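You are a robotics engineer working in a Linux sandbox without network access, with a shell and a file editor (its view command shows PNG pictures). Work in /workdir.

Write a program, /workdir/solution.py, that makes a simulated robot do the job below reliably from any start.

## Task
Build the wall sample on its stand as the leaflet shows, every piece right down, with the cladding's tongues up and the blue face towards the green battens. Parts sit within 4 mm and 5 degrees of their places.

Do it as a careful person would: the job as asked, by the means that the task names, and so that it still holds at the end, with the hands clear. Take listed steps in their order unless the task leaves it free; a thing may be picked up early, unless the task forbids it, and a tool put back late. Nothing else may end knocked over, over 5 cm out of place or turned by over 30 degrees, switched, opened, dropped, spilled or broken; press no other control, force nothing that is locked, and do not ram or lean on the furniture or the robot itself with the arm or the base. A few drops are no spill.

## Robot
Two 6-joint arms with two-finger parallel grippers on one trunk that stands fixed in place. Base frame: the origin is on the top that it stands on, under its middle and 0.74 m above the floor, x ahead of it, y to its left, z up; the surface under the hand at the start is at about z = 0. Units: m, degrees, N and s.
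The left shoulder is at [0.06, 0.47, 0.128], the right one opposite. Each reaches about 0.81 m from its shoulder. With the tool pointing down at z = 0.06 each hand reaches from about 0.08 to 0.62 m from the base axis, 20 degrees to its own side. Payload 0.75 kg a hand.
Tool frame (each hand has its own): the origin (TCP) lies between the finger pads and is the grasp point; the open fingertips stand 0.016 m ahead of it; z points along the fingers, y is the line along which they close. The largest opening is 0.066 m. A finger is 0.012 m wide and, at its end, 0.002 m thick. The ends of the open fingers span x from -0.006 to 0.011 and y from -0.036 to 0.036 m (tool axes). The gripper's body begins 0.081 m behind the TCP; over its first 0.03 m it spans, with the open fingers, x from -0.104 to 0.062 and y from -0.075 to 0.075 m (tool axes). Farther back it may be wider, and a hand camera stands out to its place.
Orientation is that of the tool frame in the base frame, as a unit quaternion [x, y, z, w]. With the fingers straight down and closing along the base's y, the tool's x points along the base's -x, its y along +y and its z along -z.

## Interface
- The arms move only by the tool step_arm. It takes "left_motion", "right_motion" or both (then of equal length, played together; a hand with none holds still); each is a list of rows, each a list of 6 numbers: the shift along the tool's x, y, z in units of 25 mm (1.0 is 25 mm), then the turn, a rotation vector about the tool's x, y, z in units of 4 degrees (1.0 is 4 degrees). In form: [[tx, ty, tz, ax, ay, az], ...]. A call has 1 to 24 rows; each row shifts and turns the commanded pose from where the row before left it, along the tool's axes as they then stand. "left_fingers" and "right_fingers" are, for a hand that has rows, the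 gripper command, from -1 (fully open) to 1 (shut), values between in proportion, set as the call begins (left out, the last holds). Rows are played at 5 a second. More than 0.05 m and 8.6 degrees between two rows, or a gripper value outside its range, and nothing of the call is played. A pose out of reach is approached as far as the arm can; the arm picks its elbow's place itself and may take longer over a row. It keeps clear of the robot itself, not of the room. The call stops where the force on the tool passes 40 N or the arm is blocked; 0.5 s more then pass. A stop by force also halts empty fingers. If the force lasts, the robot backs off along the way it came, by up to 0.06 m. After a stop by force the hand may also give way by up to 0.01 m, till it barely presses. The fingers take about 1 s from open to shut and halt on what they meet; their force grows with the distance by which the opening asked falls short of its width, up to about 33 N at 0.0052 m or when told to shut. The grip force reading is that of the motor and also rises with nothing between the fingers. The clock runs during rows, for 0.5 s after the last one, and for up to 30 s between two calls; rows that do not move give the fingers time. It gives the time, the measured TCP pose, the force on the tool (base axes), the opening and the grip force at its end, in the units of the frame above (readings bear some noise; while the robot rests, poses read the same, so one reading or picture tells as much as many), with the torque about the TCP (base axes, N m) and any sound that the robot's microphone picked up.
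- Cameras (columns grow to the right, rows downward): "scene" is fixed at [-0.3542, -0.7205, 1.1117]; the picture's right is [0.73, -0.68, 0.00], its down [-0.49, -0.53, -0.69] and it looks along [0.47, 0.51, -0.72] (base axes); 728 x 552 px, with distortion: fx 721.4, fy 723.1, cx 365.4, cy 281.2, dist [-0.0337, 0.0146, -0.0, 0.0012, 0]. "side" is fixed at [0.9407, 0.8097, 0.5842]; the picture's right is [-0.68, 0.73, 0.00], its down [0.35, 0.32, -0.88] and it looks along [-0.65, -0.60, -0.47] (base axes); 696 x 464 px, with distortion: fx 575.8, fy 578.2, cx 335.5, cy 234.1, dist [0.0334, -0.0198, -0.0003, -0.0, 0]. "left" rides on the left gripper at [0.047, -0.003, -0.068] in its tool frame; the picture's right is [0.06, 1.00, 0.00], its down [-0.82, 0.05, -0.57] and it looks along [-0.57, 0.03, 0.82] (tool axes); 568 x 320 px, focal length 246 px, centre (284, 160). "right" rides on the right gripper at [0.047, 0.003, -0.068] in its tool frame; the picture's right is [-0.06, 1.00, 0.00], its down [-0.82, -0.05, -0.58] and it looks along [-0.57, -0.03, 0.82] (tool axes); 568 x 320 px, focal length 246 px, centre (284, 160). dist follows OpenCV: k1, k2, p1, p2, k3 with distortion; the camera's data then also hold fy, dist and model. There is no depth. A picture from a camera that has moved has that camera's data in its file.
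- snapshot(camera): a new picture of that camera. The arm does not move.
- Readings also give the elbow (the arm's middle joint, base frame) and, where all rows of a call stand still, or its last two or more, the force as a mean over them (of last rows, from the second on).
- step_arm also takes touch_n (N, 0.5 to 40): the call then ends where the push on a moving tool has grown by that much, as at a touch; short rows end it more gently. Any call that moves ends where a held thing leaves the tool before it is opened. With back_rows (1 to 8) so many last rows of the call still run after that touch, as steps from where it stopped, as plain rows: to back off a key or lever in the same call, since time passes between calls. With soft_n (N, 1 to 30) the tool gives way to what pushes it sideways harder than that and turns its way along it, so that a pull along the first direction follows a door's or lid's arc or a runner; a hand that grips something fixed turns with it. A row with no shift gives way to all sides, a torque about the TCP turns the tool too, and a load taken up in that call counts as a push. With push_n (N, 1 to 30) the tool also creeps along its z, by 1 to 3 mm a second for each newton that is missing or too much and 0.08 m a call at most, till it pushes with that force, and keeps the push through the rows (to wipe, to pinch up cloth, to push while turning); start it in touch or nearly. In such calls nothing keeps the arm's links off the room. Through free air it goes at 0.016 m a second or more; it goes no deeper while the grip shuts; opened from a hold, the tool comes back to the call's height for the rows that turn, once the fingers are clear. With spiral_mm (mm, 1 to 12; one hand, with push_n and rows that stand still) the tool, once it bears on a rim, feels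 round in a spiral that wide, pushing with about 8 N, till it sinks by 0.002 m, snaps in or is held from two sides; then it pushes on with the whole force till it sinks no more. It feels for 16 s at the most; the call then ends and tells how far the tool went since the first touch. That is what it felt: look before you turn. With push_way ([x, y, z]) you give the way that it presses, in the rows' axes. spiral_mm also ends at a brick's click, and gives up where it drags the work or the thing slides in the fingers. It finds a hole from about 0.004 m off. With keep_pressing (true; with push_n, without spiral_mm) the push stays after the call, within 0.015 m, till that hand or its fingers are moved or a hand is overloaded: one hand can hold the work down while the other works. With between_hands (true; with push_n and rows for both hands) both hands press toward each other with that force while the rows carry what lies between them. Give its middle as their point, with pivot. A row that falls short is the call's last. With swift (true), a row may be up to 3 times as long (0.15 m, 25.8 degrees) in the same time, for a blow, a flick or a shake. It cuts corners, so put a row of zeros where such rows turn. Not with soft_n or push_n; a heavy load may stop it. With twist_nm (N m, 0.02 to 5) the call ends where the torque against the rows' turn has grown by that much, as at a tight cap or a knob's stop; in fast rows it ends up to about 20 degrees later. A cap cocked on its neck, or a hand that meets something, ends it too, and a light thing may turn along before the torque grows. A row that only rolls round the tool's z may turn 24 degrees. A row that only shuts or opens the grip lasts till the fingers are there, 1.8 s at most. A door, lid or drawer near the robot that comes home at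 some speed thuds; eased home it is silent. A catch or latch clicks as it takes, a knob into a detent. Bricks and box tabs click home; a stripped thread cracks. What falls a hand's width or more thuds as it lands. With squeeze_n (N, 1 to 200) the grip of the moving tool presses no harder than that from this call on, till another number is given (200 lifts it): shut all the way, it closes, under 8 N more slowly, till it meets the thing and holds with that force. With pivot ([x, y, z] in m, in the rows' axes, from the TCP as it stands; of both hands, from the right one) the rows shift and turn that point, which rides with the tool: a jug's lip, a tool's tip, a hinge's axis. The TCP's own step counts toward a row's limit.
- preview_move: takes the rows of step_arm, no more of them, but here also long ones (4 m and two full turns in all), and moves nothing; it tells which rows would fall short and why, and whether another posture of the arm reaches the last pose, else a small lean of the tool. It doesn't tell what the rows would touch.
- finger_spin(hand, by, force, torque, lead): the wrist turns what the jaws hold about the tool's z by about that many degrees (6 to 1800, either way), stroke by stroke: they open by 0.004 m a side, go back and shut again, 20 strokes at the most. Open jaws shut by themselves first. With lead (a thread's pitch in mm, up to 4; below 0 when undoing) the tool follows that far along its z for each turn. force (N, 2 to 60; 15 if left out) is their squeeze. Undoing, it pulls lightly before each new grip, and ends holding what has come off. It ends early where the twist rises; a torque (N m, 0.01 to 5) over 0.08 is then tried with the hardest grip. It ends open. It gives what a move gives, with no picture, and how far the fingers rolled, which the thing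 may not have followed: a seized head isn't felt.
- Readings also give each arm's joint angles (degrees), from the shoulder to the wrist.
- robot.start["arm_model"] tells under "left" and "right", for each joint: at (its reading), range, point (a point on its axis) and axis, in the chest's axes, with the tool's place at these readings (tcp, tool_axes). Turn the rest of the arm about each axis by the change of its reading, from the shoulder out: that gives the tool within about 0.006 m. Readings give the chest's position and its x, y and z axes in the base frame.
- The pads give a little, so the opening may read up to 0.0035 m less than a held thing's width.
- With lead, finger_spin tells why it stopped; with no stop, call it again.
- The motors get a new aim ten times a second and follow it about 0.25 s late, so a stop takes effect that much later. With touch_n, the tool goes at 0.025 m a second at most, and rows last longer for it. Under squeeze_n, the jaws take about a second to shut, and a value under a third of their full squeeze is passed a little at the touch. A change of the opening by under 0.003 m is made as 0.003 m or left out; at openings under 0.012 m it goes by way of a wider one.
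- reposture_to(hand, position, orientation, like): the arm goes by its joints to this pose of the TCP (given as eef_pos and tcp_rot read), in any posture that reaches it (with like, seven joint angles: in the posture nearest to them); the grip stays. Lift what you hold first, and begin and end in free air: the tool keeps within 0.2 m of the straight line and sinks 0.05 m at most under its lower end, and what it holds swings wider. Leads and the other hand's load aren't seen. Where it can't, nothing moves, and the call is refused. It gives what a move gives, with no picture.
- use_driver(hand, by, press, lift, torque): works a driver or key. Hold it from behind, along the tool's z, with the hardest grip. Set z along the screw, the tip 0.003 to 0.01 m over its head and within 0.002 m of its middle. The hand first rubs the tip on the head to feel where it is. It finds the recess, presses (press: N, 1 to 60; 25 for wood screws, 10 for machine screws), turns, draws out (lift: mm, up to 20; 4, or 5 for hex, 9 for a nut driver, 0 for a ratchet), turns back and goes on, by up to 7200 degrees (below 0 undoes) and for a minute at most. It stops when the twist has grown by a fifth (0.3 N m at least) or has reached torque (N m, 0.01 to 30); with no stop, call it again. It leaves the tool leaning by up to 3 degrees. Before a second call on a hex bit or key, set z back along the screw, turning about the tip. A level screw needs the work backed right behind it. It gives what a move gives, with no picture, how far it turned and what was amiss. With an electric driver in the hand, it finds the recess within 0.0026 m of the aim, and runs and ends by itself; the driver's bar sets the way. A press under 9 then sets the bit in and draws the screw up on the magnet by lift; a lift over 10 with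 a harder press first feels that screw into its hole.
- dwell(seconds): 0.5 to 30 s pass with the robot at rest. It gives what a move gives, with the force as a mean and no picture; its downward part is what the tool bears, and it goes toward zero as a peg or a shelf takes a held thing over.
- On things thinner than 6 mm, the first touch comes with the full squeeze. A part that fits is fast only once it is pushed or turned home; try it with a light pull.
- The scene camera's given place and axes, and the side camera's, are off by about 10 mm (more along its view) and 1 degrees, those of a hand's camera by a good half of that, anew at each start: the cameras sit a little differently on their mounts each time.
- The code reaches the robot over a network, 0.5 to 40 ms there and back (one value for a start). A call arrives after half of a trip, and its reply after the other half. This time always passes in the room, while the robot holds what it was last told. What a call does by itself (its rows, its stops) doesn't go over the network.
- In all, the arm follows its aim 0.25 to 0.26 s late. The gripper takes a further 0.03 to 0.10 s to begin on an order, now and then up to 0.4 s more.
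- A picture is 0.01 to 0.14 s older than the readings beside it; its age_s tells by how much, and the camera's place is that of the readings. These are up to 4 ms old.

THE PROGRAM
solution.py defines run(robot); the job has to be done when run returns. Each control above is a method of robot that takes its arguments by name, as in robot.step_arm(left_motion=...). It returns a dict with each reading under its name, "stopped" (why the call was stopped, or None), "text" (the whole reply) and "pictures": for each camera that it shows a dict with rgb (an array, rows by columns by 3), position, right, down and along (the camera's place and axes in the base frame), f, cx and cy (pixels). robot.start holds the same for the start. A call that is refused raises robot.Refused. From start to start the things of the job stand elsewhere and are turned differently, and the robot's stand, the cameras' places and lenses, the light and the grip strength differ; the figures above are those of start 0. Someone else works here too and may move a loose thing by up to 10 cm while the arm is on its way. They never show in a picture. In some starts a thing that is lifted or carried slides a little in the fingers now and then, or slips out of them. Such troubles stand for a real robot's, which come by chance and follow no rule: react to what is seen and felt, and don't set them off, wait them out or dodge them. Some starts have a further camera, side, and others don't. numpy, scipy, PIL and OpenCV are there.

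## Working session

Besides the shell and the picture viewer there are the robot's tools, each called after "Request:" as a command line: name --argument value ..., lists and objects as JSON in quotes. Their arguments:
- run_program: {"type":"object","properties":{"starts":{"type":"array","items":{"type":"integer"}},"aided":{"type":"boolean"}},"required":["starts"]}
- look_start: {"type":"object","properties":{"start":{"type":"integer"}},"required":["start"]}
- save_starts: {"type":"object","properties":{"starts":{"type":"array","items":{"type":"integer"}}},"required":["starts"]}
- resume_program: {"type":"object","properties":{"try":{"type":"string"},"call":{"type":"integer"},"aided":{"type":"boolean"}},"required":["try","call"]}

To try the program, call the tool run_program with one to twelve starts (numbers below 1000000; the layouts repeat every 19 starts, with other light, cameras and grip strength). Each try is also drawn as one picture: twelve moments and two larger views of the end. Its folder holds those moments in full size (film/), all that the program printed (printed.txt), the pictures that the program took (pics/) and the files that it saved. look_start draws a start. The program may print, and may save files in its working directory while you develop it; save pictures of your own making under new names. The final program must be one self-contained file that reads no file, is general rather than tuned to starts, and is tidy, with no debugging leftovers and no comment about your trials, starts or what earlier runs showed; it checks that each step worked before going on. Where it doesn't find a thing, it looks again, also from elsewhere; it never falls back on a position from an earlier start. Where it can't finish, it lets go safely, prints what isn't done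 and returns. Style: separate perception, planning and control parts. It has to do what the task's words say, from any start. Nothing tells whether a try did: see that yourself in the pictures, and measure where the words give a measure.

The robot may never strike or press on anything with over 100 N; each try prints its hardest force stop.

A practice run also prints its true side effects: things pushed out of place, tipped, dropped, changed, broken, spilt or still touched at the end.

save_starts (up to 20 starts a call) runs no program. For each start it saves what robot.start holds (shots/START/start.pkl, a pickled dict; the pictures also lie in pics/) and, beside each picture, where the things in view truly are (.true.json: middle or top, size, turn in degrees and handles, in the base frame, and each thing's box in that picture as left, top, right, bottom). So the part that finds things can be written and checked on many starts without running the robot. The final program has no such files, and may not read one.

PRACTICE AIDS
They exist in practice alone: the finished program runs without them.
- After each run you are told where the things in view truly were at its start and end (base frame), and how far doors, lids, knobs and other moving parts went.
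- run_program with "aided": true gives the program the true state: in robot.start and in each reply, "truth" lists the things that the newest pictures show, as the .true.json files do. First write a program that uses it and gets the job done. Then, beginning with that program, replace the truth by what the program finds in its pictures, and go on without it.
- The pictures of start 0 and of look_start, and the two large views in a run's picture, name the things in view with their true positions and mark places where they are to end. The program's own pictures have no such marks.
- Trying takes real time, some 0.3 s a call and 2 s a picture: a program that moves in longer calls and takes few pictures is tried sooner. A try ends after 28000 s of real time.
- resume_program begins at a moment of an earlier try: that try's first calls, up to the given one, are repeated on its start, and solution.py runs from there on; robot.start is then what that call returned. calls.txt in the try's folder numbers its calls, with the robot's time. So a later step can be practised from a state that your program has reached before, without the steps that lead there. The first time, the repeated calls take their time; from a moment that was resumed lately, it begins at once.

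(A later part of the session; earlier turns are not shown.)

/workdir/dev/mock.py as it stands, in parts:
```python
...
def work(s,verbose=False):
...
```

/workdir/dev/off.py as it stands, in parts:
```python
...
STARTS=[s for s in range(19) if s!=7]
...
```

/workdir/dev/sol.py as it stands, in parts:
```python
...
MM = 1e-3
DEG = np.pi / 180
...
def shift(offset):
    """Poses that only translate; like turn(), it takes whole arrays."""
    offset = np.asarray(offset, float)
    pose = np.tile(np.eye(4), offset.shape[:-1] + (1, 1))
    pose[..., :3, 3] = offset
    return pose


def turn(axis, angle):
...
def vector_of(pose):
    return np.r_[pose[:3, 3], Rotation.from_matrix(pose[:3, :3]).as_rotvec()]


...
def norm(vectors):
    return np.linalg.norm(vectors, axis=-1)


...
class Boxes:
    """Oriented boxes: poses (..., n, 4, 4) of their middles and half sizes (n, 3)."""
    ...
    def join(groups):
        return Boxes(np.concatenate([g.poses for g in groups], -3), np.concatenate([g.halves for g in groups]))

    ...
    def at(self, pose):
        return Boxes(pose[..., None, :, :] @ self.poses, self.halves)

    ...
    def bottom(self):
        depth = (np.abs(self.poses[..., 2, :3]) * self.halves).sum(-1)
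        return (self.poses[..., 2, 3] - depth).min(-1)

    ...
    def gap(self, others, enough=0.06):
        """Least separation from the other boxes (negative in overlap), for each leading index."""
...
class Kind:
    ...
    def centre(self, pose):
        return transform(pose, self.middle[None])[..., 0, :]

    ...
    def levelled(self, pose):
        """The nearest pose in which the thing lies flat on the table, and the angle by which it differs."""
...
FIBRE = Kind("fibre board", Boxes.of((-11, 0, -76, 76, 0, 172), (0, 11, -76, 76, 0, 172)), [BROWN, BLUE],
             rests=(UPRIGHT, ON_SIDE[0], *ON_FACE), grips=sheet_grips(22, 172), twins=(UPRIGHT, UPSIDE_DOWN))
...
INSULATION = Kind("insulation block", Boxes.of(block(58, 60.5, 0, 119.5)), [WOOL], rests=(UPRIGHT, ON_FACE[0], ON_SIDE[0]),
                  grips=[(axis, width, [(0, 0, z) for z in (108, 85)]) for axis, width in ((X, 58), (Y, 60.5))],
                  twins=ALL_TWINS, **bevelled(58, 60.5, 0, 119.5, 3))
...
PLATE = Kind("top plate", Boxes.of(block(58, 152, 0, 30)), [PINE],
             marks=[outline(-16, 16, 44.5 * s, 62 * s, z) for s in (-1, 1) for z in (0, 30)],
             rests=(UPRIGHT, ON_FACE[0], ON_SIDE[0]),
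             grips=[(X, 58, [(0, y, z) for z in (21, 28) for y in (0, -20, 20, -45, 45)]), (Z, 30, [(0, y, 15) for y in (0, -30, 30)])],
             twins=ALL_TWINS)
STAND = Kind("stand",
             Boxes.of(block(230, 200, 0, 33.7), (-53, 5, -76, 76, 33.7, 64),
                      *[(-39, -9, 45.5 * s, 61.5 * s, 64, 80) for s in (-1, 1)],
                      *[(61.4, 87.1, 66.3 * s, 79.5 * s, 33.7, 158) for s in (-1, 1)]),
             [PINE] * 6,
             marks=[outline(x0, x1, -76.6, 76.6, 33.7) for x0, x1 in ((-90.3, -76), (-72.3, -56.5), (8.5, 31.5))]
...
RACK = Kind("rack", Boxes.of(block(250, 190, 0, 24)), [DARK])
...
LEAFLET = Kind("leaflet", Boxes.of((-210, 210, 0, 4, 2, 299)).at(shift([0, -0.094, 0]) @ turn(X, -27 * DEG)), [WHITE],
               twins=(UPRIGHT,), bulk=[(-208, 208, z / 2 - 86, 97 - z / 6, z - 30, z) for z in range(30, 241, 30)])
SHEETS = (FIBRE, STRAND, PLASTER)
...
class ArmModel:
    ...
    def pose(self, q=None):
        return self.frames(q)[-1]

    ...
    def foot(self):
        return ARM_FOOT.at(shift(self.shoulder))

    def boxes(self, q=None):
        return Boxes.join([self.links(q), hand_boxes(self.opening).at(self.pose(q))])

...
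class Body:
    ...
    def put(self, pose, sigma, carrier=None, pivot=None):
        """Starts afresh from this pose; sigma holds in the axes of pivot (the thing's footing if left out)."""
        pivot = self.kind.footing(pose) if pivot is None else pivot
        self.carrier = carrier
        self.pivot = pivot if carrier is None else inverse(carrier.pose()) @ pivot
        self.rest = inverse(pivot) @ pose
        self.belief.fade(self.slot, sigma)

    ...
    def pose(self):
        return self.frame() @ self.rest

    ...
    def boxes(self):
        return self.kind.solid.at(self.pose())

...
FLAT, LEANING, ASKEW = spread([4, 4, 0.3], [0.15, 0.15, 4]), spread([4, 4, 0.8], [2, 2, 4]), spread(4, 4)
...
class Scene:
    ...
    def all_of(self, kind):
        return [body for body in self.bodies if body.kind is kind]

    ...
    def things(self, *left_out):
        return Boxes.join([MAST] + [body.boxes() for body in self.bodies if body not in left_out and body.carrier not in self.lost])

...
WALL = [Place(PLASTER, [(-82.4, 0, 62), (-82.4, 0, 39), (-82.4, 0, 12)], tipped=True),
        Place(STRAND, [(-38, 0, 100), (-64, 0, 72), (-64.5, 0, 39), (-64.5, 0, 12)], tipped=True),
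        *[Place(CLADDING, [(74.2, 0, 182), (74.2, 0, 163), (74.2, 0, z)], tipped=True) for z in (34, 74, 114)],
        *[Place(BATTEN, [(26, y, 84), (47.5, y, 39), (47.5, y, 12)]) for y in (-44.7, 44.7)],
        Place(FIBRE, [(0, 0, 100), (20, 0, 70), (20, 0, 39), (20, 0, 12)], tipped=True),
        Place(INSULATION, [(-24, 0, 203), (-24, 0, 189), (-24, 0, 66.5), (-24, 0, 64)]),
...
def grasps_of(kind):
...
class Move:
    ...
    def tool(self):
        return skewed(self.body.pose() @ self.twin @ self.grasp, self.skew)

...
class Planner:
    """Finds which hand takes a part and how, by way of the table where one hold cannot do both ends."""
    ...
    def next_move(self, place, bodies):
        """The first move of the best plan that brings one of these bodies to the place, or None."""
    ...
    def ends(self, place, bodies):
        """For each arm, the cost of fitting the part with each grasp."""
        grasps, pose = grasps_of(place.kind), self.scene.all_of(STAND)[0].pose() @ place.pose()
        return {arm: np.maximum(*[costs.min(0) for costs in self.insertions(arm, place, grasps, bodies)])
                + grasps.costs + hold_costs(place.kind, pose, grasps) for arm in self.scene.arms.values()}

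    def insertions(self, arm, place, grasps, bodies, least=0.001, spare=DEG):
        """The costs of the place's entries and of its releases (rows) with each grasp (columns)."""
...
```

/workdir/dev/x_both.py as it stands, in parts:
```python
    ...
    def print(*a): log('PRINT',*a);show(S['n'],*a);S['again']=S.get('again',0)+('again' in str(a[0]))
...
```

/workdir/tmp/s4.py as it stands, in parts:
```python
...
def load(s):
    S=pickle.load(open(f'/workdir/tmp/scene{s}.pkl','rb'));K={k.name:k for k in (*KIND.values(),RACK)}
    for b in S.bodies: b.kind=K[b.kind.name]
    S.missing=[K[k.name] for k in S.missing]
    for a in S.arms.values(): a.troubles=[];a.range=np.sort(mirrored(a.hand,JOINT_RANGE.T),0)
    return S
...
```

View /workdir/tmp/end025.png

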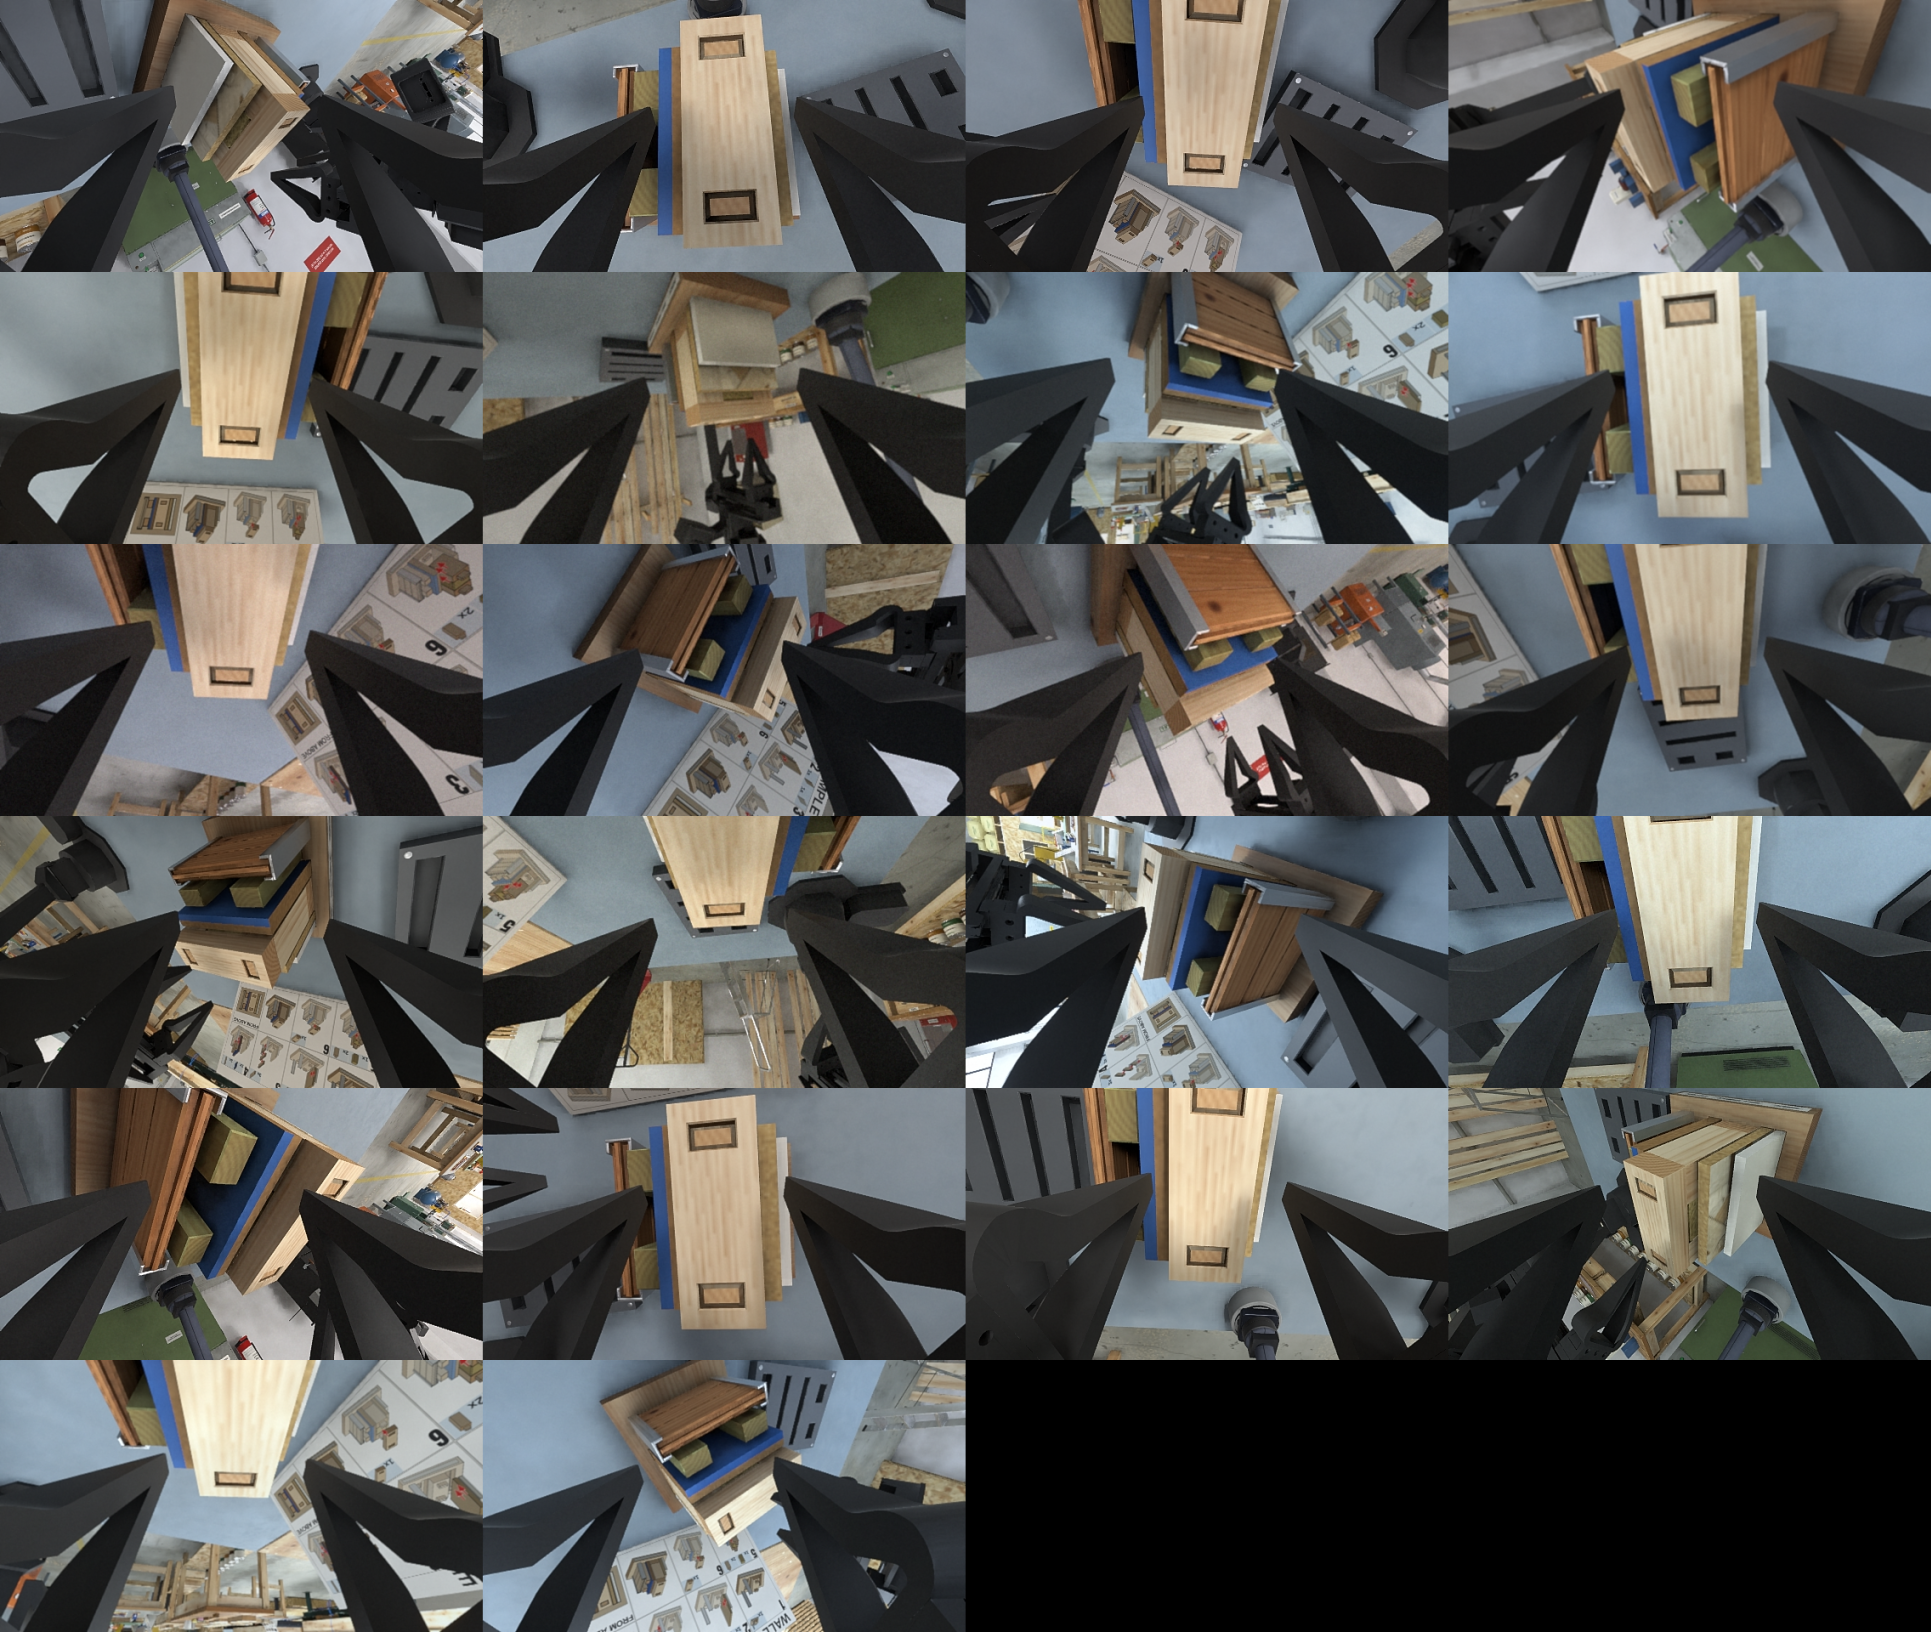

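View /workdir/runs/025_start113/film.png

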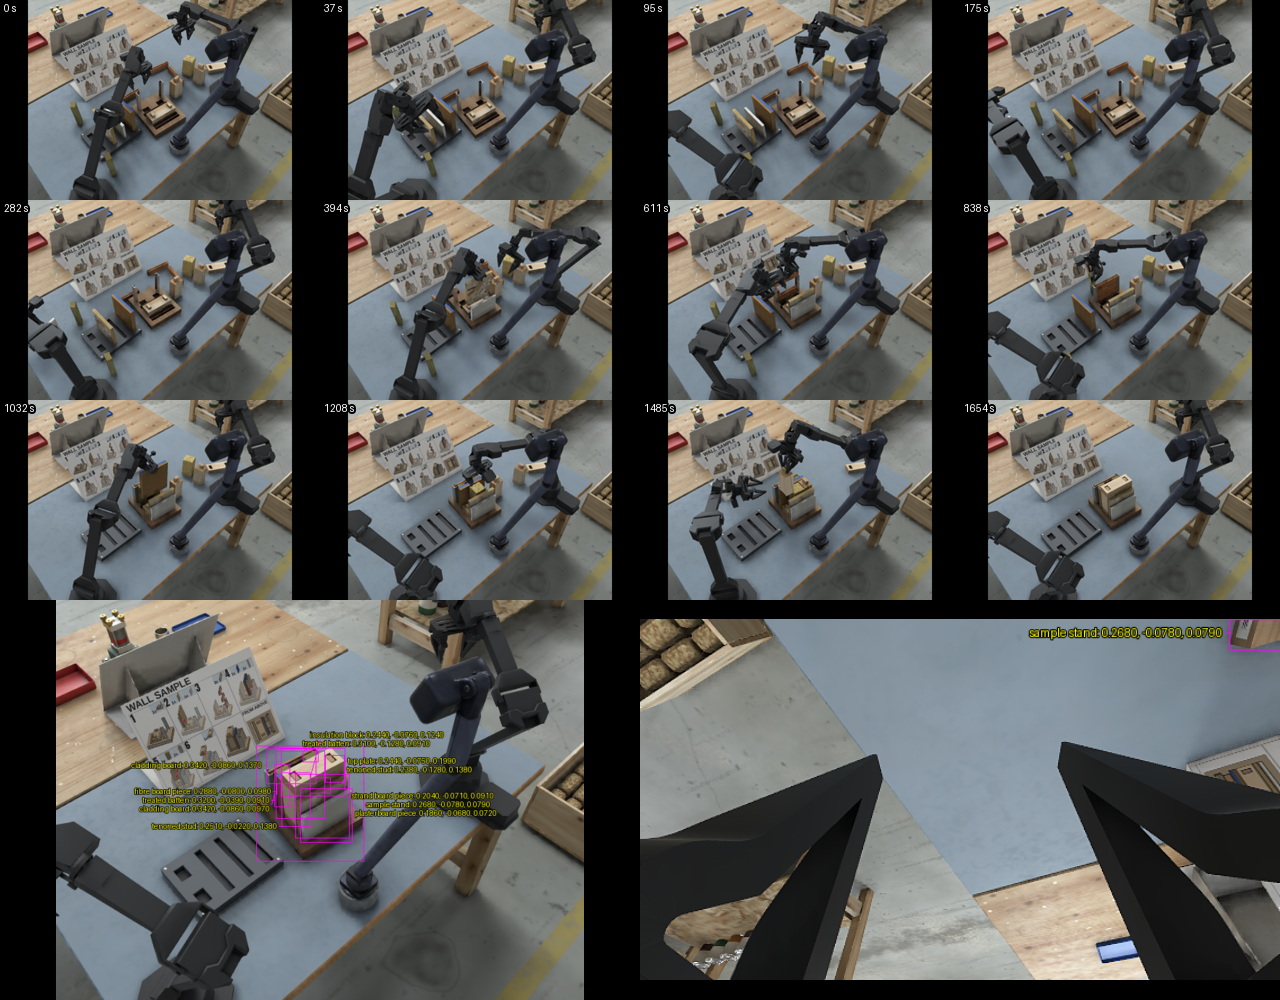

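```bash
cd /workdir && cat dev/mock.py; cat tmp/s4.py; ls tmp/scene*.pkl | head -30
```

```text
"""Runs the job on a perfect kinematic robot with perfect perception: tests planning only."""
import sys;sys.path[:0]=['/workdir/dev','/workdir/tmp']
from s4 import *
import traceback
class Mock:
    Refused=RuntimeError
    def __init__(s,start):
        s.start=start;s.pose={h:read_pose(start,h) for h in HANDS};s.open={h:.066 for h in HANDS};s.calls=0;s.pics=0;s.rows=0;s.width=0;s.worst=[]
    def step_arm(s,**k):
        s.calls+=1
        for h in HANDS:
            if f'{h}_motion' in k:
                for r in k[f'{h}_motion']: s.pose[h]=s.pose[h]@pose_of(np.array(r)*Drive.ROW_UNITS);s.rows+=1
            if f'{h}_fingers' in k: s.open[h]=max(.033*(1-k[f'{h}_fingers']),s.width)
        r=dict(stopped=None,text='')
        for h in HANDS: r.update({f'{h}_eef_pos':s.pose[h][:3,3],f'{h}_tcp_rot':Rotation.from_matrix(s.pose[h][:3,:3]).as_quat(),f'{h}_gripper_width':s.open[h]})
        return r
def work(s,verbose=False):
    D=survey_log(s);R=Mock(D['start']);S=load(s);S.lost=[];S.rng=np.random.default_rng(int(os.environ.get('SEED',0)));out=[f'{s}:'];t0=time.time()
    sol.Scene=lambda start:S
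    sol.print=lambda *a:out.append('<<'+' '.join(map(str,a))+'>>')
    Drive.PLAY=Drive.PLAY_BY_REACH=np.zeros(6)
    Drive.press=lambda d,tool,f:d.glide(tool)
    J=Job(R);K=J.skills
    for a in K.arms:
        a.q=mirrored(a.hand,PARKED);R.pose[a.hand]=link_frames(a.shoulder,a.q)[-1];K.drives[a].aim=R.pose[a.hand]
    def picture(arm):
        R.pics+=1;v=View(D['start']['pictures'][arm.hand],arm,S.other(arm));return imagined(v,arm.q)
    K.picture=picture;S.observe=lambda *a,**k:{};S.reconsider=S.find_held=lambda *a:None;J.survey=lambda:None;S.search=lambda v:[S.add(b.kind,b.pose(),FLAT) for b in list(S.lost)]
    K.tour=lambda stops:[picture(K.arms[0])]
    def fr(views,body,pose): body.put(pose,FLAT,body.carrier);return 1
    S.find_released=fr
    g=K.grip
    def grip(m):
        R.width=m.width;g(m);R.width=0
        out.append(f"{m.body.kind.name[:2]}.{m.arm.hand[0].upper()}{m.width/MM:.0f}@{np.arccos(-m.tool()[2,2])/DEG:.0f}={m.cost:.0f}"+(f"~{(m.skew/DEG).round()}" if m.skew.any() else ""))
    K.grip=grip
    po=K.post_observer
    def post(body,way):
        po(body,way);o=S.other(body.carrier);st=S.all_of(STAND)[0]
        out.append('[%.1f%s%.0f]'%(expected_error(picture(o),body,st.pose()@way.stops[-1],st,S.things(body,st))/MM,'-|+'[1+int(np.sign(way.stops[-1][2,1]))],way.end[2,3]/MM))
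    K.post_observer=post
    r0=sol.route
    def route(arm,a,b,carried,obs,*x):
        t=time.time();p=r0(arm,a,b,carried,obs,*x)
        if p is None or time.time()-t>3:
            pickle.dump((arm,a,b,carried,obs),open(f'/workdir/tmp/route_{s}_{R.calls}.pkl','wb'));out.append(f'(route {R.calls} {time.time()-t:.0f}s)')
        if p is None and os.environ.get('STOP'): raise Unfinished('route')
        if p is not None:
            P=np.array([a,*p]);g=clearance(arm,np.concatenate([np.linspace(u,v,40) for u,v in zip(P,P[1:])]),carried,obs)
            if g.min()<.012: out.append(f'(gap {g[0]/MM:.0f}/{g.min()/MM:.0f}/{g[-1]/MM:.0f})')
        return p
    sol.route=route;pp=K.post
    def post2(o,b,*a):
        if not isinstance(b.carrier,ArmModel): out.append('LOOK')
        pp(o,b,*a)
    K.post=post2
    try: J.build();J.stand_clear()
    except Exception as e: out.append('FAIL '+(repr(e) if isinstance(e,Unfinished) else traceback.format_exc()))
    sol.route=r0
    return ' '.join(out)+f' calls {R.calls} rows {R.rows} pics {R.pics} {time.time()-t0:.0f}s'
if __name__=='__main__':
    from multiprocessing import Pool
    for o in Pool(2,maxtasksperchild=1).imap(work,list(map(int,sys.argv[1:])) or STARTS,1): print(o,flush=True)
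import sys;sys.path[:0]=['/workdir/dev','/workdir/tmp']
from off import *
def load(s):
    S=pickle.load(open(f'/workdir/tmp/scene{s}.pkl','rb'));K={k.name:k for k in (*KIND.values(),RACK)}
    for b in S.bodies: b.kind=K[b.kind.name]
    S.missing=[K[k.name] for k in S.missing]
    for a in S.arms.values(): a.troubles=[];a.range=np.sort(mirrored(a.hand,JOINT_RANGE.T),0)
    return S
if __name__=='__main__':
  ims=[]
  for s in (5,11):
    D=survey_log(s);S=load(s);V=make_views(D,S.arms);vol=Volume(V)
    t=[t for t in truths(D) if t['name']=='leaflet'][0];print(t)
    for c,p in vol.candidates(LEAFLET,LEAFLET.rests[0],S.table,S.rng): print(round(c,2),vector_of(p)[[0,1,2,5]]/[MM,MM,MM,DEG])
    ims+=[((np.vstack([np.hstack([vol.solid[WHITE,l][100:][::-1,::-1]*.5+.5,1-vol.empty[l][100:][::-1,::-1]]) for l in (1,6,10)]).clip(0,1))[...,None]*[255,255,255]).astype(np.uint8)]
    ims+=[draw(v,[(b.kind,b.pose()) for b in S.bodies]) for v in [V[i] for i in ((3,9,12) if s==5 else (24,25,27))]]
  mont(ims,'tmp/a.png',2)
tmp/scene0.pkl
tmp/scene1.pkl
tmp/scene10.pkl
tmp/scene11.pkl
tmp/scene12.pkl
tmp/scene13.pkl
tmp/scene14.pkl
tmp/scene15.pkl
tmp/scene16.pkl
tmp/scene17.pkl
tmp/scene18.pkl
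tmp/scene2.pkl
tmp/scene3.pkl
tmp/scene4.pkl
tmp/scene5.pkl
tmp/scene6.pkl
tmp/scene8.pkl
tmp/scene9.pkl
```

```bash
cd /workdir && cat > dev/rand.py <<'EOF'
"""Planning test on made-up layouts: a known layout with everything turned and shifted at random."""
import sys;sys.path[:0]=['/workdir/dev','/workdir/tmp']
import mock
from mock import *
base_load=mock.load
def shuffled(s,seed):
    S=base_load(s);S.lost=[];rng=np.random.default_rng(seed)
    feet=[a.foot() for a in S.arms.values()]
    for _ in range(2):
      for b in S.bodies:
        if b.kind in (RACK,LEAFLET,*SHEETS) or b.boxes().bottom()>0.003 or b.kind.levelled(b.pose())[1]>3*DEG: continue
        others=Boxes.join([S.things(b),*feet])
        for _ in range(300):
            c=b.kind.centre(b.pose())*[1,1,0];d=np.r_[rng.uniform(-1,1,2)*(0.025 if b.kind is STAND else 0.04),0]
            p=shift(c+d)@turn(Z,rng.uniform(0,2*np.pi))@shift(-c)@b.pose()
            n=c+d;r=min(norm(n[:2]-a.shoulder[:2]) for a in S.arms.values())
            if b.kind.boxes.at(p).gap(others)>0.025 and n[0]>0.02 and 0.17<r<0.6 and abs(n[1])<0.63:
                b.put(p,FLAT);break
    return S
def job(seed):
    s=STARTS[seed%len(STARTS)];mock.load=lambda s:shuffled(s,seed)
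    return f'seed {seed} '+mock.work(s)
if __name__=='__main__':
    from multiprocessing import Pool
    a=list(map(int,sys.argv[1:]));seeds=range(*a) if len(a)==2 and a[1]>a[0]+1 and not os.environ.get('LIST') else a
    for o in Pool(2,maxtasksperchild=1).imap(job,seeds,1): print(o,flush=True)
EOF
nohup python3 dev/rand.py 0 72 > tmp/rand1.txt 2>&1 &
sleep 560; grep -c seed tmp/rand1.txt; grep -h "FAIL\|<<" tmp/rand1.txt | cut -c1-900
```

```text
28
seed 9 10: pl.L12@8=61 pl.L12@7=59 pl.L12@14=60 pl.L12@21=66 pl.L12@21=61 pl.L12@30=67 pl.L12@21=60 pl.L12@21=64 pl.L12@60=20 FAIL Unfinished('the plasterboard could not be fitted') calls 172 rows 998 pics 54 18s
seed 15 16: pl.L12@7=13 pl.R12@14=1 [0.9+12] st.L15@14=15 st.R15@14=3 [1.2+12] cl.R19@7=11 cl.L19@21=4 [0.9+34] cl.R19@14=9 cl.L19@7=2 [0.9+74] cl.R19@7=10 cl.L19@7=3 [1.0+114] ba.L38@21=2 [1.0|12] ba.L38@45=9 [1.3|12] fi.L22@21=18 fi.R22@14=5 [1.3+12] in.R60@21=3 [1.4|64] st.R16@30=4 [0.9|64] st.R58@21=48 st.L58@21=48 st.L58@14=47 st.L58@14=47 st.L45@21=47 st.R45@14=47 st.R45@14=47 st.L16@21=48 st.L16@14=48 FAIL Unfinished('the stud could not be fitted') calls 687 rows 4409 pics 304 56s
```

```bash
cd /workdir && sleep 575; grep -c seed tmp/rand1.txt
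```

```text
60
```

```bash
cd /workdir && while pgrep -f dev/rand.py >/dev/null; do sleep 5; done; grep -c seed tmp/rand1.txt; grep -h "FAIL\|<<" tmp/rand1.txt | cut -c1-1000
```

```text
72
seed 9 10: pl.L12@8=61 pl.L12@7=59 pl.L12@14=60 pl.L12@21=66 pl.L12@21=61 pl.L12@30=67 pl.L12@21=60 pl.L12@21=64 pl.L12@60=20 FAIL Unfinished('the plasterboard could not be fitted') calls 172 rows 998 pics 54 18s
seed 15 16: pl.L12@7=13 pl.R12@14=1 [0.9+12] st.L15@14=15 st.R15@14=3 [1.2+12] cl.R19@7=11 cl.L19@21=4 [0.9+34] cl.R19@14=9 cl.L19@7=2 [0.9+74] cl.R19@7=10 cl.L19@7=3 [1.0+114] ba.L38@21=2 [1.0|12] ba.L38@45=9 [1.3|12] fi.L22@21=18 fi.R22@14=5 [1.3+12] in.R60@21=3 [1.4|64] st.R16@30=4 [0.9|64] st.R58@21=48 st.L58@21=48 st.L58@14=47 st.L58@14=47 st.L45@21=47 st.R45@14=47 st.R45@14=47 st.L16@21=48 st.L16@14=48 FAIL Unfinished('the stud could not be fitted') calls 687 rows 4409 pics 304 56s
seed 33 16: pl.L12@7=54 pl.R12@14=53 pl.R12@21=53 pl.R12@21=53 pl.R12@21=54 pl.R12@21=53 pl.R12@21=53 pl.R12@21=54 pl.R12@21=53 FAIL Unfinished('the plasterboard could not be fitted') calls 162 rows 770 pics 54 8s
seed 43 8: pl.L12@7=2 [0.9-12] st.L15@21=2 [0.9-12] cl.R19@30=8 [1.0+34] cl.R19@21=5 [0.9+74] cl.R19@30=5 [0.9+114] ba.L38@21=12 ba.R38@21=4 [1.1|12] ba.L38@45=13 [1.0|12] fi.L22@30=3 [0.9-12] in.R58@21=54 in.R58@0=53 in.R60@0=53 in.R58@nan=53 in.R58@7=54 in.R58@7=53 in.R58@7=54 in.R60@7=53 in.R60@0=53 FAIL Unfinished('the insulation block could not be fitted') calls 468 rows 3036 pics 225 40s
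seed 44 9: pl.L12@6=3 [0.8-12] st.L15@21=2 [1.0-12] cl.R19@21=3 [1.8+34] LOOK cl.R19@7=2 [1.1+74] cl.R19@30=10 cl.R19@14=2 [1.1+114] ba.L38@14=5 [1.2|12] ba.L38@14=3 [1.1|12] fi.L22@30=4 [0.7-12] in.R58@7=54 in.R60@7=55 in.R60@30=55 in.R60@30=54 in.R60@21=55 in.R58@7=54 in.R60@0=54 in.R58@30=54 in.R58@30=55 FAIL Unfinished('the insulation block could not be fitted') calls 477 rows 2967 pics 227 35s
seed 45 10: pl.L12@8=64 pl.L12@45=21 pl.R12@7=1 [0.8+12] st.L15@30=19 st.R15@30=5 [1.0+12] cl.R19@0=53 cl.R19@0=54 cl.R19@0=54 (gap 32/9/9) cl.R19@7=54 cl.R19@7=54 cl.R19@7=54 cl.R19@0=54 (gap 34/8/8) cl.R19@7=54 cl.R19@7=54 FAIL Unfinished('the cladding board could not be fitted') calls 293 rows 1746 pics 114 58s
seed 51 16: pl.L12@7=53 pl.R12@21=53 pl.R12@21=53 pl.R12@21=53 pl.R12@21=53 pl.R12@21=54 pl.R12@14=53 pl.R12@14=54 pl.R12@14=53 FAIL Unfinished('the plasterboard could not be fitted') calls 159 rows 826 pics 54 8s
seed 55 1: pl.L12@7=58 pl.L12@21=58 pl.L12@21=58 pl.L12@21=57 pl.L12@21=58 pl.L12@14=57 pl.L12@21=57 pl.L12@21=57 pl.L12@21=57 FAIL Unfinished('the plasterboard could not be fitted') calls 161 rows 826 pics 54 10s
seed 61 8: pl.L12@14=7 [0.8+12] st.L15@30=5 [0.8+12] cl.R19@14=5 [1.0-34] cl.R19@7=5 [1.0-74] cl.R19@30=6 [0.9-114] ba.L38@14=2 [1.1|12] (gap 33/2/2) ba.L38@0=17 ba.L38@14=5 [1.0|12] fi.L22@30=4 [0.9+12] in.R60@14=53 in.R60@7=53 in.R58@0=53 in.R58@0=53 in.R58@7=53 in.R58@7=53 in.R58@7=53 in.R60@14=53 in.R60@14=53 FAIL Unfinished('the insulation block could not be fitted') calls 466 rows 2969 pics 225 37s
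seed 69 16: pl.L12@0=16 pl.L12@45=5 [0.8-12] st.L15@30=4 [1.1-12] cl.R19@21=3 [1.2+34] cl.R19@7=2 [0.9+74] cl.R19@14=3 [1.1-114] ba.L25@21=10 ba.R38@21=4 [1.0|12] ba.L38@7=2 [1.0|12] fi.L22@21=3 [0.8-12] in.R58@7=50 in.L58@21=50 in.L58@21=51 in.L60@21=49 in.L60@21=51 in.L60@21=49 in.R60@14=50 in.L60@21=50 in.L60@14=50 FAIL Unfinished('the insulation block could not be fitted') calls 504 rows 3074 pics 231 41s
```

```bash
cd /workdir && cat > tmp/r1.py <<'EOF'
import sys;sys.path[:0]=['/workdir/dev','/workdir/tmp']
from rand import *
def prep(seed,k):
    s=STARTS[seed%len(STARTS)];S=shuffled(s,seed);st=S.all_of(STAND)[0]
    for place in WALL[:k]:
        b=[b for b in S.all_of(place.kind) if b.carrier is None][0];b.put(st.pose()@place.pose(),FLAT,st)
    return S,st
if __name__=='__main__':
  for seed,k in ((9,0),(15,10),(33,0),(43,8),(44,8),(45,2),(51,0),(55,0),(61,8),(69,8)):
    S,st=prep(seed,k);P=Planner(S);place=WALL[k];bodies=[b for b in S.all_of(place.kind) if b.carrier is None]
    print(seed,place.kind.name,'stand',(vector_of(st.pose())[[0,1,5]]/[MM,MM,DEG]).round())
    g=grasps_of(place.kind)
    for arm in S.arms.values():
        o=[]
        for least,spare in ((.001,DEG),(-.001,-.5*DEG),(-1,DEG),(.001,-8*DEG)):
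            e,r=P.insertions(arm,place,g,bodies,least,spare);o.append((int(np.isfinite(e.min(0)).sum()),int(np.isfinite(r.min(0)).sum()),int(np.isfinite(e.min(0)+r.min(0)).sum())))
        print('   ',arm.hand,len(g.tools),o)
EOF
python3 tmp/r1.py
```

```text
9 plasterboard stand [272.  27.  98.]
    left 230 [(0, 8, 0), (14, 30, 14), (0, 8, 0), (47, 65, 47)]
    right 230 [(144, 150, 144), (151, 159, 151), (154, 157, 154), (170, 175, 170)]
15 stud stand [187. -21.  87.]
    left 240 [(0, 0, 0), (2, 4, 0), (0, 20, 0), (12, 26, 11)]
    right 240 [(0, 12, 0), (1, 19, 1), (36, 48, 36), (32, 54, 32)]
33 plasterboard stand [208. -11.  -1.]
    left 230 [(0, 0, 0), (0, 2, 0), (0, 0, 0), (125, 126, 125)]
    right 230 [(0, 0, 0), (0, 0, 0), (0, 0, 0), (152, 158, 152)]
43 insulation block stand [306.   3.   4.]
    left 136 [(0, 20, 0), (2, 24, 2), (28, 66, 28), (6, 24, 4)]
    right 136 [(0, 16, 0), (4, 22, 4), (26, 54, 26), (6, 22, 4)]
44 insulation block stand [256.   5. -28.]
    left 136 [(4, 17, 4), (9, 21, 9), (36, 64, 36), (12, 23, 10)]
    right 136 [(0, 16, 0), (0, 22, 0), (21, 55, 21), (0, 24, 0)]
45 cladding board stand [308.  22.  96.]
    left 768 [(243, 251, 243), (253, 259, 253), (250, 257, 250), (271, 276, 269)]
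    right 768 [(0, 0, 0), (0, 0, 0), (0, 0, 0), (5, 8, 5)]
51 plasterboard stand [197. -18.  -0.]
    left 230 [(0, 0, 0), (0, 0, 0), (0, 0, 0), (98, 101, 98)]
    right 230 [(0, 0, 0), (0, 0, 0), (0, 0, 0), (156, 161, 156)]
55 plasterboard stand [188. -56.  -1.]
    left 230 [(0, 0, 0), (0, 0, 0), (0, 0, 0), (6, 10, 6)]
    right 230 [(0, 0, 0), (0, 0, 0), (0, 0, 0), (117, 118, 117)]
61 insulation block stand [317.  25. 161.]
    left 136 [(2, 10, 0), (2, 14, 2), (34, 60, 34), (3, 12, 1)]
    right 136 [(0, 0, 0), (0, 0, 0), (14, 27, 14), (0, 0, 0)]
69 insulation block stand [206.  -4. -13.]
    left 136 [(0, 12, 0), (0, 14, 0), (32, 54, 32), (11, 22, 9)]
    right 136 [(0, 12, 0), (6, 14, 4), (26, 51, 26), (10, 22, 8)]
```

```bash
cd /workdir && cat > tmp/r2.py <<'EOF'
import sys;sys.path[:0]=['/workdir/dev','/workdir/tmp']
from s4 import *
import collections
rows=collections.defaultdict(list)
for s in STARTS:
    S=load(s);S.lost=[];fy=S.all_of(FIBRE)[0].pose()[1,3];feet=Boxes.join([a.foot() for a in S.arms.values()])
    for b in S.bodies:
        if b.kind in (RACK,LEAFLET,*SHEETS): continue
        c=b.kind.centre(b.pose());g=b.kind.boxes.at(b.pose()).gap(S.things(b),0.2);f=b.kind.boxes.at(b.pose()).gap(feet,.2)
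        r=[norm(c[:2]-a.shoulder[:2]) for a in S.arms.values()]
        rows[b.kind.name].append((c[0],c[1],c[1]-fy,float(g),float(f),*r))
np.set_printoptions(linewidth=200,suppress=True)
for k,v in rows.items():
    v=np.array(v)/MM;print(k,'cols x y y-fy gap foot rL rR');print(np.percentile(v,[0,10,50,90,100],axis=0).round())
EOF
python3 tmp/r2.py
```

```text
stand cols x y y-fy gap foot rL rR
[[ 192.  -86. -215.   -1.   90.  344.  406.]
 [ 195.  -77. -195.    4.  109.  378.  436.]
 [ 238.   35. -179.   17.  182.  479.  559.]
 [ 316.  149. -153.   35.  200.  572.  656.]
 [ 330.  158. -138.   42.  200.  603.  673.]]
top plate cols x y y-fy gap foot rL rR
[[  78. -591. -701.   24.    3.  685.  152.]
 [  91. -478. -649.   32.   14.  726.  181.]
 [ 223. -327. -589.   50.   45.  817.  219.]
 [ 350. -206. -476.   76.  157.  973.  365.]
 [ 448. -170. -406.   80.  200. 1074.  475.]]
batten cols x y y-fy gap foot rL rR
[[   9.  223.   13.  -20.   -6.  126.  734.]
 [ 142.  258.  121.    0.   14.  169.  805.]
 [ 318.  419.  225.   36.  140.  279.  928.]
 [ 486.  586.  313.   84.  200.  454. 1095.]
 [ 513.  626.  413.  160.  200.  516. 1122.]]
cladding board cols x y y-fy gap foot rL rR
[[  21. -569. -699.    5.   -5.  508.  156.]
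 [ 156. -329. -553.   19.   78.  536.  231.]
 [ 256. -176. -403.   34.  200.  685.  373.]
 [ 453.  -29. -262.   64.  200.  868.  570.]
 [ 499.  119. -115.   87.  200. 1100.  711.]]
stud cols x y y-fy gap foot rL rR
[[  83. -410. -574.    5.   39.  478.  183.]
 [ 236. -349. -516.   25.   86.  573.  247.]
 [ 421. -169. -397.   40.  200.  732.  474.]
 [ 501.   68. -140.   60.  200.  878.  673.]
 [ 608.  155.  -33.  128.  200.  945.  730.]]
insulation block cols x y y-fy gap foot rL rR
[[ 123. -587. -698.   20.  -14.  746.  155.]
 [ 249. -470. -670.   31.   82.  763.  237.]
 [ 384. -340. -576.   75.  193.  892.  361.]
 [ 528. -185. -452.  103.  200. 1021.  520.]
 [ 564. -167. -382.  133.  200. 1080.  544.]]
```

```bash
cd /workdir && cat > dev/lay.py <<'EOF'
"""Made-up layouts that resemble the real ones, and a planner-only loop over them."""
import sys;sys.path[:0]=['/workdir/dev','/workdir/tmp']
from s4 import *
import traceback
REG={'batten':((0,.52),(0,.42)),'stud':((.08,.61),(-.58,-.03)),'insulation block':((.12,.57),(-.7,-.38)),'top plate':((.07,.46),(-.7,-.4)),'cladding board':((.02,.5),(-.7,-.11))}
def layout(seed):
    S=load(STARTS[seed%len(STARTS)]);S.lost=[];rng=np.random.default_rng(seed);fy=S.all_of(FIBRE)[0].pose()[1,3]
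    feet=Boxes.join([a.foot() for a in S.arms.values()]);todo=[b for b in S.bodies if b.kind not in (RACK,LEAFLET,*SHEETS)]
    todo.sort(key=lambda b:(b.kind is not STAND,b.kind is not PLATE,b.kind is not INSULATION))
    while todo:
        b=todo[0];others=S.things(*todo)
        for _ in range(5000):
            if b.kind is STAND:
                p=shift([rng.uniform(.19,.33),fy-rng.uniform(.14,.215),0])@turn(Z,(90*rng.integers(4)+rng.uniform(-25,25))*DEG)
                if b.kind.boxes.at(p).gap(others)>0.003: break
                continue
            (x0,x1),(y0,y1)=REG[b.kind.name];c=np.array([rng.uniform(x0,x1),fy+rng.uniform(y0,y1),0])
            lying=rng.random()<{'batten':.1,'stud':.03}.get(b.kind.name,0)
            p=shift(c)@turn(Z,rng.uniform(0,2*np.pi))@b.kind.rests[rng.integers(1,3) if lying else 0]
            r=min(norm(c[:2]-a.shoulder[:2]) for a in S.arms.values());B=b.kind.boxes.at(p)
            if B.gap(others)>0.025 and B.gap(feet)>0.003 and .15<r<.59 and abs(c[1])<.62: break
        else: print('no room')
        b.put(p,FLAT);todo.pop(0)
    S.rng=np.random.default_rng(int(os.environ.get('SEED',0)))
    return S
def tag(m): return f"{m.body.kind.name[:2]}.{m.arm.hand[0].upper()}{m.width/MM:.0f}@{np.arccos(np.clip(-m.tool()[2,2],-1,1))/DEG:.0f}={m.cost:.0f}"+(f"~{(m.skew/DEG).round()}" if m.skew.any() else "")
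def plan(seed):
    t0=time.time();S=layout(seed);P=Planner(S);st=S.all_of(STAND)[0];out=[f'{seed} {(vector_of(st.pose())[[0,1,5]]/[MM,MM,DEG]).round()}']
    for k,place in enumerate(WALL):
        for n in range(4):
            bodies=[b for b in S.all_of(place.kind) if b.carrier is None];m=P.next_move(place,bodies)
            if m is None: out.append('NOPICK '+str([(b.kind.centre(b.pose())/MM).round().tolist() for b in bodies]));break
            out.append(tag(m))
            if m.spot is None: break
            m.body.put(m.spot,FLAT)
        if m is None or m.spot is not None:
            e=P.ends(place,bodies);out.append(f'FAIL{k}:{place.kind.name[:5]} ends '+str([int(np.isfinite(c).sum()) for c in e.values()]))
        (m.body if m else bodies[0]).put(st.pose()@place.pose(),FLAT,st)
    return ' '.join(out)+f' {time.time()-t0:.0f}s'
if __name__=='__main__':
    from multiprocessing import Pool
    a=list(map(int,sys.argv[2:]));seeds=range(*a) if sys.argv[1]=='r' else a
    for o in Pool(2).imap(plan,seeds,1): print(o,flush=True)
EOF
nohup python3 dev/lay.py r 0 100 > tmp/lay1.txt 2>&1 &
sleep 400; wc -l tmp/lay1.txt; head -3 tmp/lay1.txt
```

```text
43 tmp/lay1.txt
0 [304. 104.   5.] pl.L12@1=9 st.L15@10=1 cl.R19@7=11 cl.L19@21=4 cl.R19@7=10 cl.L19@21=3 cl.L19@30=7 ba.L38@21=3 ba.L38@45=8 fi.L22@14=2 in.R58@21=12 in.L60@30=6 st.L16@30=6 st.R45@14=9 st.L30@30=3 to.R58@45=7 24s
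1 [ 262. -101.   22.] pl.L12@14=17 pl.R12@30=2 st.L15@21=16 st.R15@14=3 cl.R19@14=3 cl.R19@14=1 NOPICK [[201.0, -342.0, 20.0]] FAIL4:cladd ends [29, 227] ba.L25@30=10 ba.R38@21=2 ba.L25@45=11 ba.R38@14=3 fi.L22@21=16 fi.R22@14=3 in.R60@14=2 st.R16@21=2 st.R30@30=5 to.R58@7=2 23s
2 [ 274.  114. -106.] pl.L12@0=9 st.L15@10=1 cl.L19@21=12 cl.L19@14=3 cl.R19@30=11 cl.L19@7=2 cl.R19@7=10 cl.L19@7=3 ba.L38@14=2 ba.L38@14=2 fi.L22@7=1 in.L60@30=5 st.L16@30=4 st.R16@60=8 to.R58@7=11 to.L58@21=4 22s
```

```bash
cd /workdir && for i in $(seq 110); do pgrep -f dev/lay.py >/dev/null || break; sleep 5; done; wc -l tmp/lay1.txt; grep -c FAIL tmp/lay1.txt; grep FAIL tmp/lay1.txt | python3 -c "
import sys,re
for l in sys.stdin:
    print(l[:l.index(']')+1],re.findall(r'(?:NOPICK \[\[.*?\]\] )?FAIL\d+:\S+ +ends \[.*?\]',l))"
```

```text
100 tmp/lay1.txt
13
1 [ 262. -101.   22.] ['NOPICK [[201.0, -342.0, 20.0]] FAIL4:cladd ends [29, 227]']
3 [202.  50.   4.] ['FAIL0:plast ends [0, 0]', 'NOPICK [[1.0, 616.0, 79.0]] FAIL6:batte ends [151, 14]']
7 [278.   6. 166.] ['FAIL8:insul ends [0, 0]']
8 [236.  -4.  14.] ['FAIL8:insul ends [0, 0]']
30 [223. -60.  95.] ['FAIL1:stran ends [0, 128]']
34 [191. 103.   8.] ['FAIL0:plast ends [0, 0]', 'FAIL1:stran ends [0, 0]']
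45 [ 270.   31. -164.] ['FAIL8:insul ends [0, 0]']
46 [ 317.  -35. -174.] ['FAIL8:insul ends [0, 0]']
75 [ 321.   11. -159.] ['NOPICK [[26.0, -176.0, 20.0]] FAIL4:cladd ends [74, 188]', 'NOPICK [[3.0, 282.0, 19.0]] FAIL6:batte ends [10, 124]', 'FAIL8:insul ends [0, 0]']
89 [271. -88. -24.] ['NOPICK [[32.0, -293.0, 20.0]] FAIL4:cladd ends [10, 178]']
97 [ 284.   41. -156.] ['FAIL8:insul ends [0, 0]']
98 [322.   6. 170.] ['FAIL8:insul ends [0, 0]']
99 [261.  29.  24.] ['FAIL8:insul ends [0, 0]']
```

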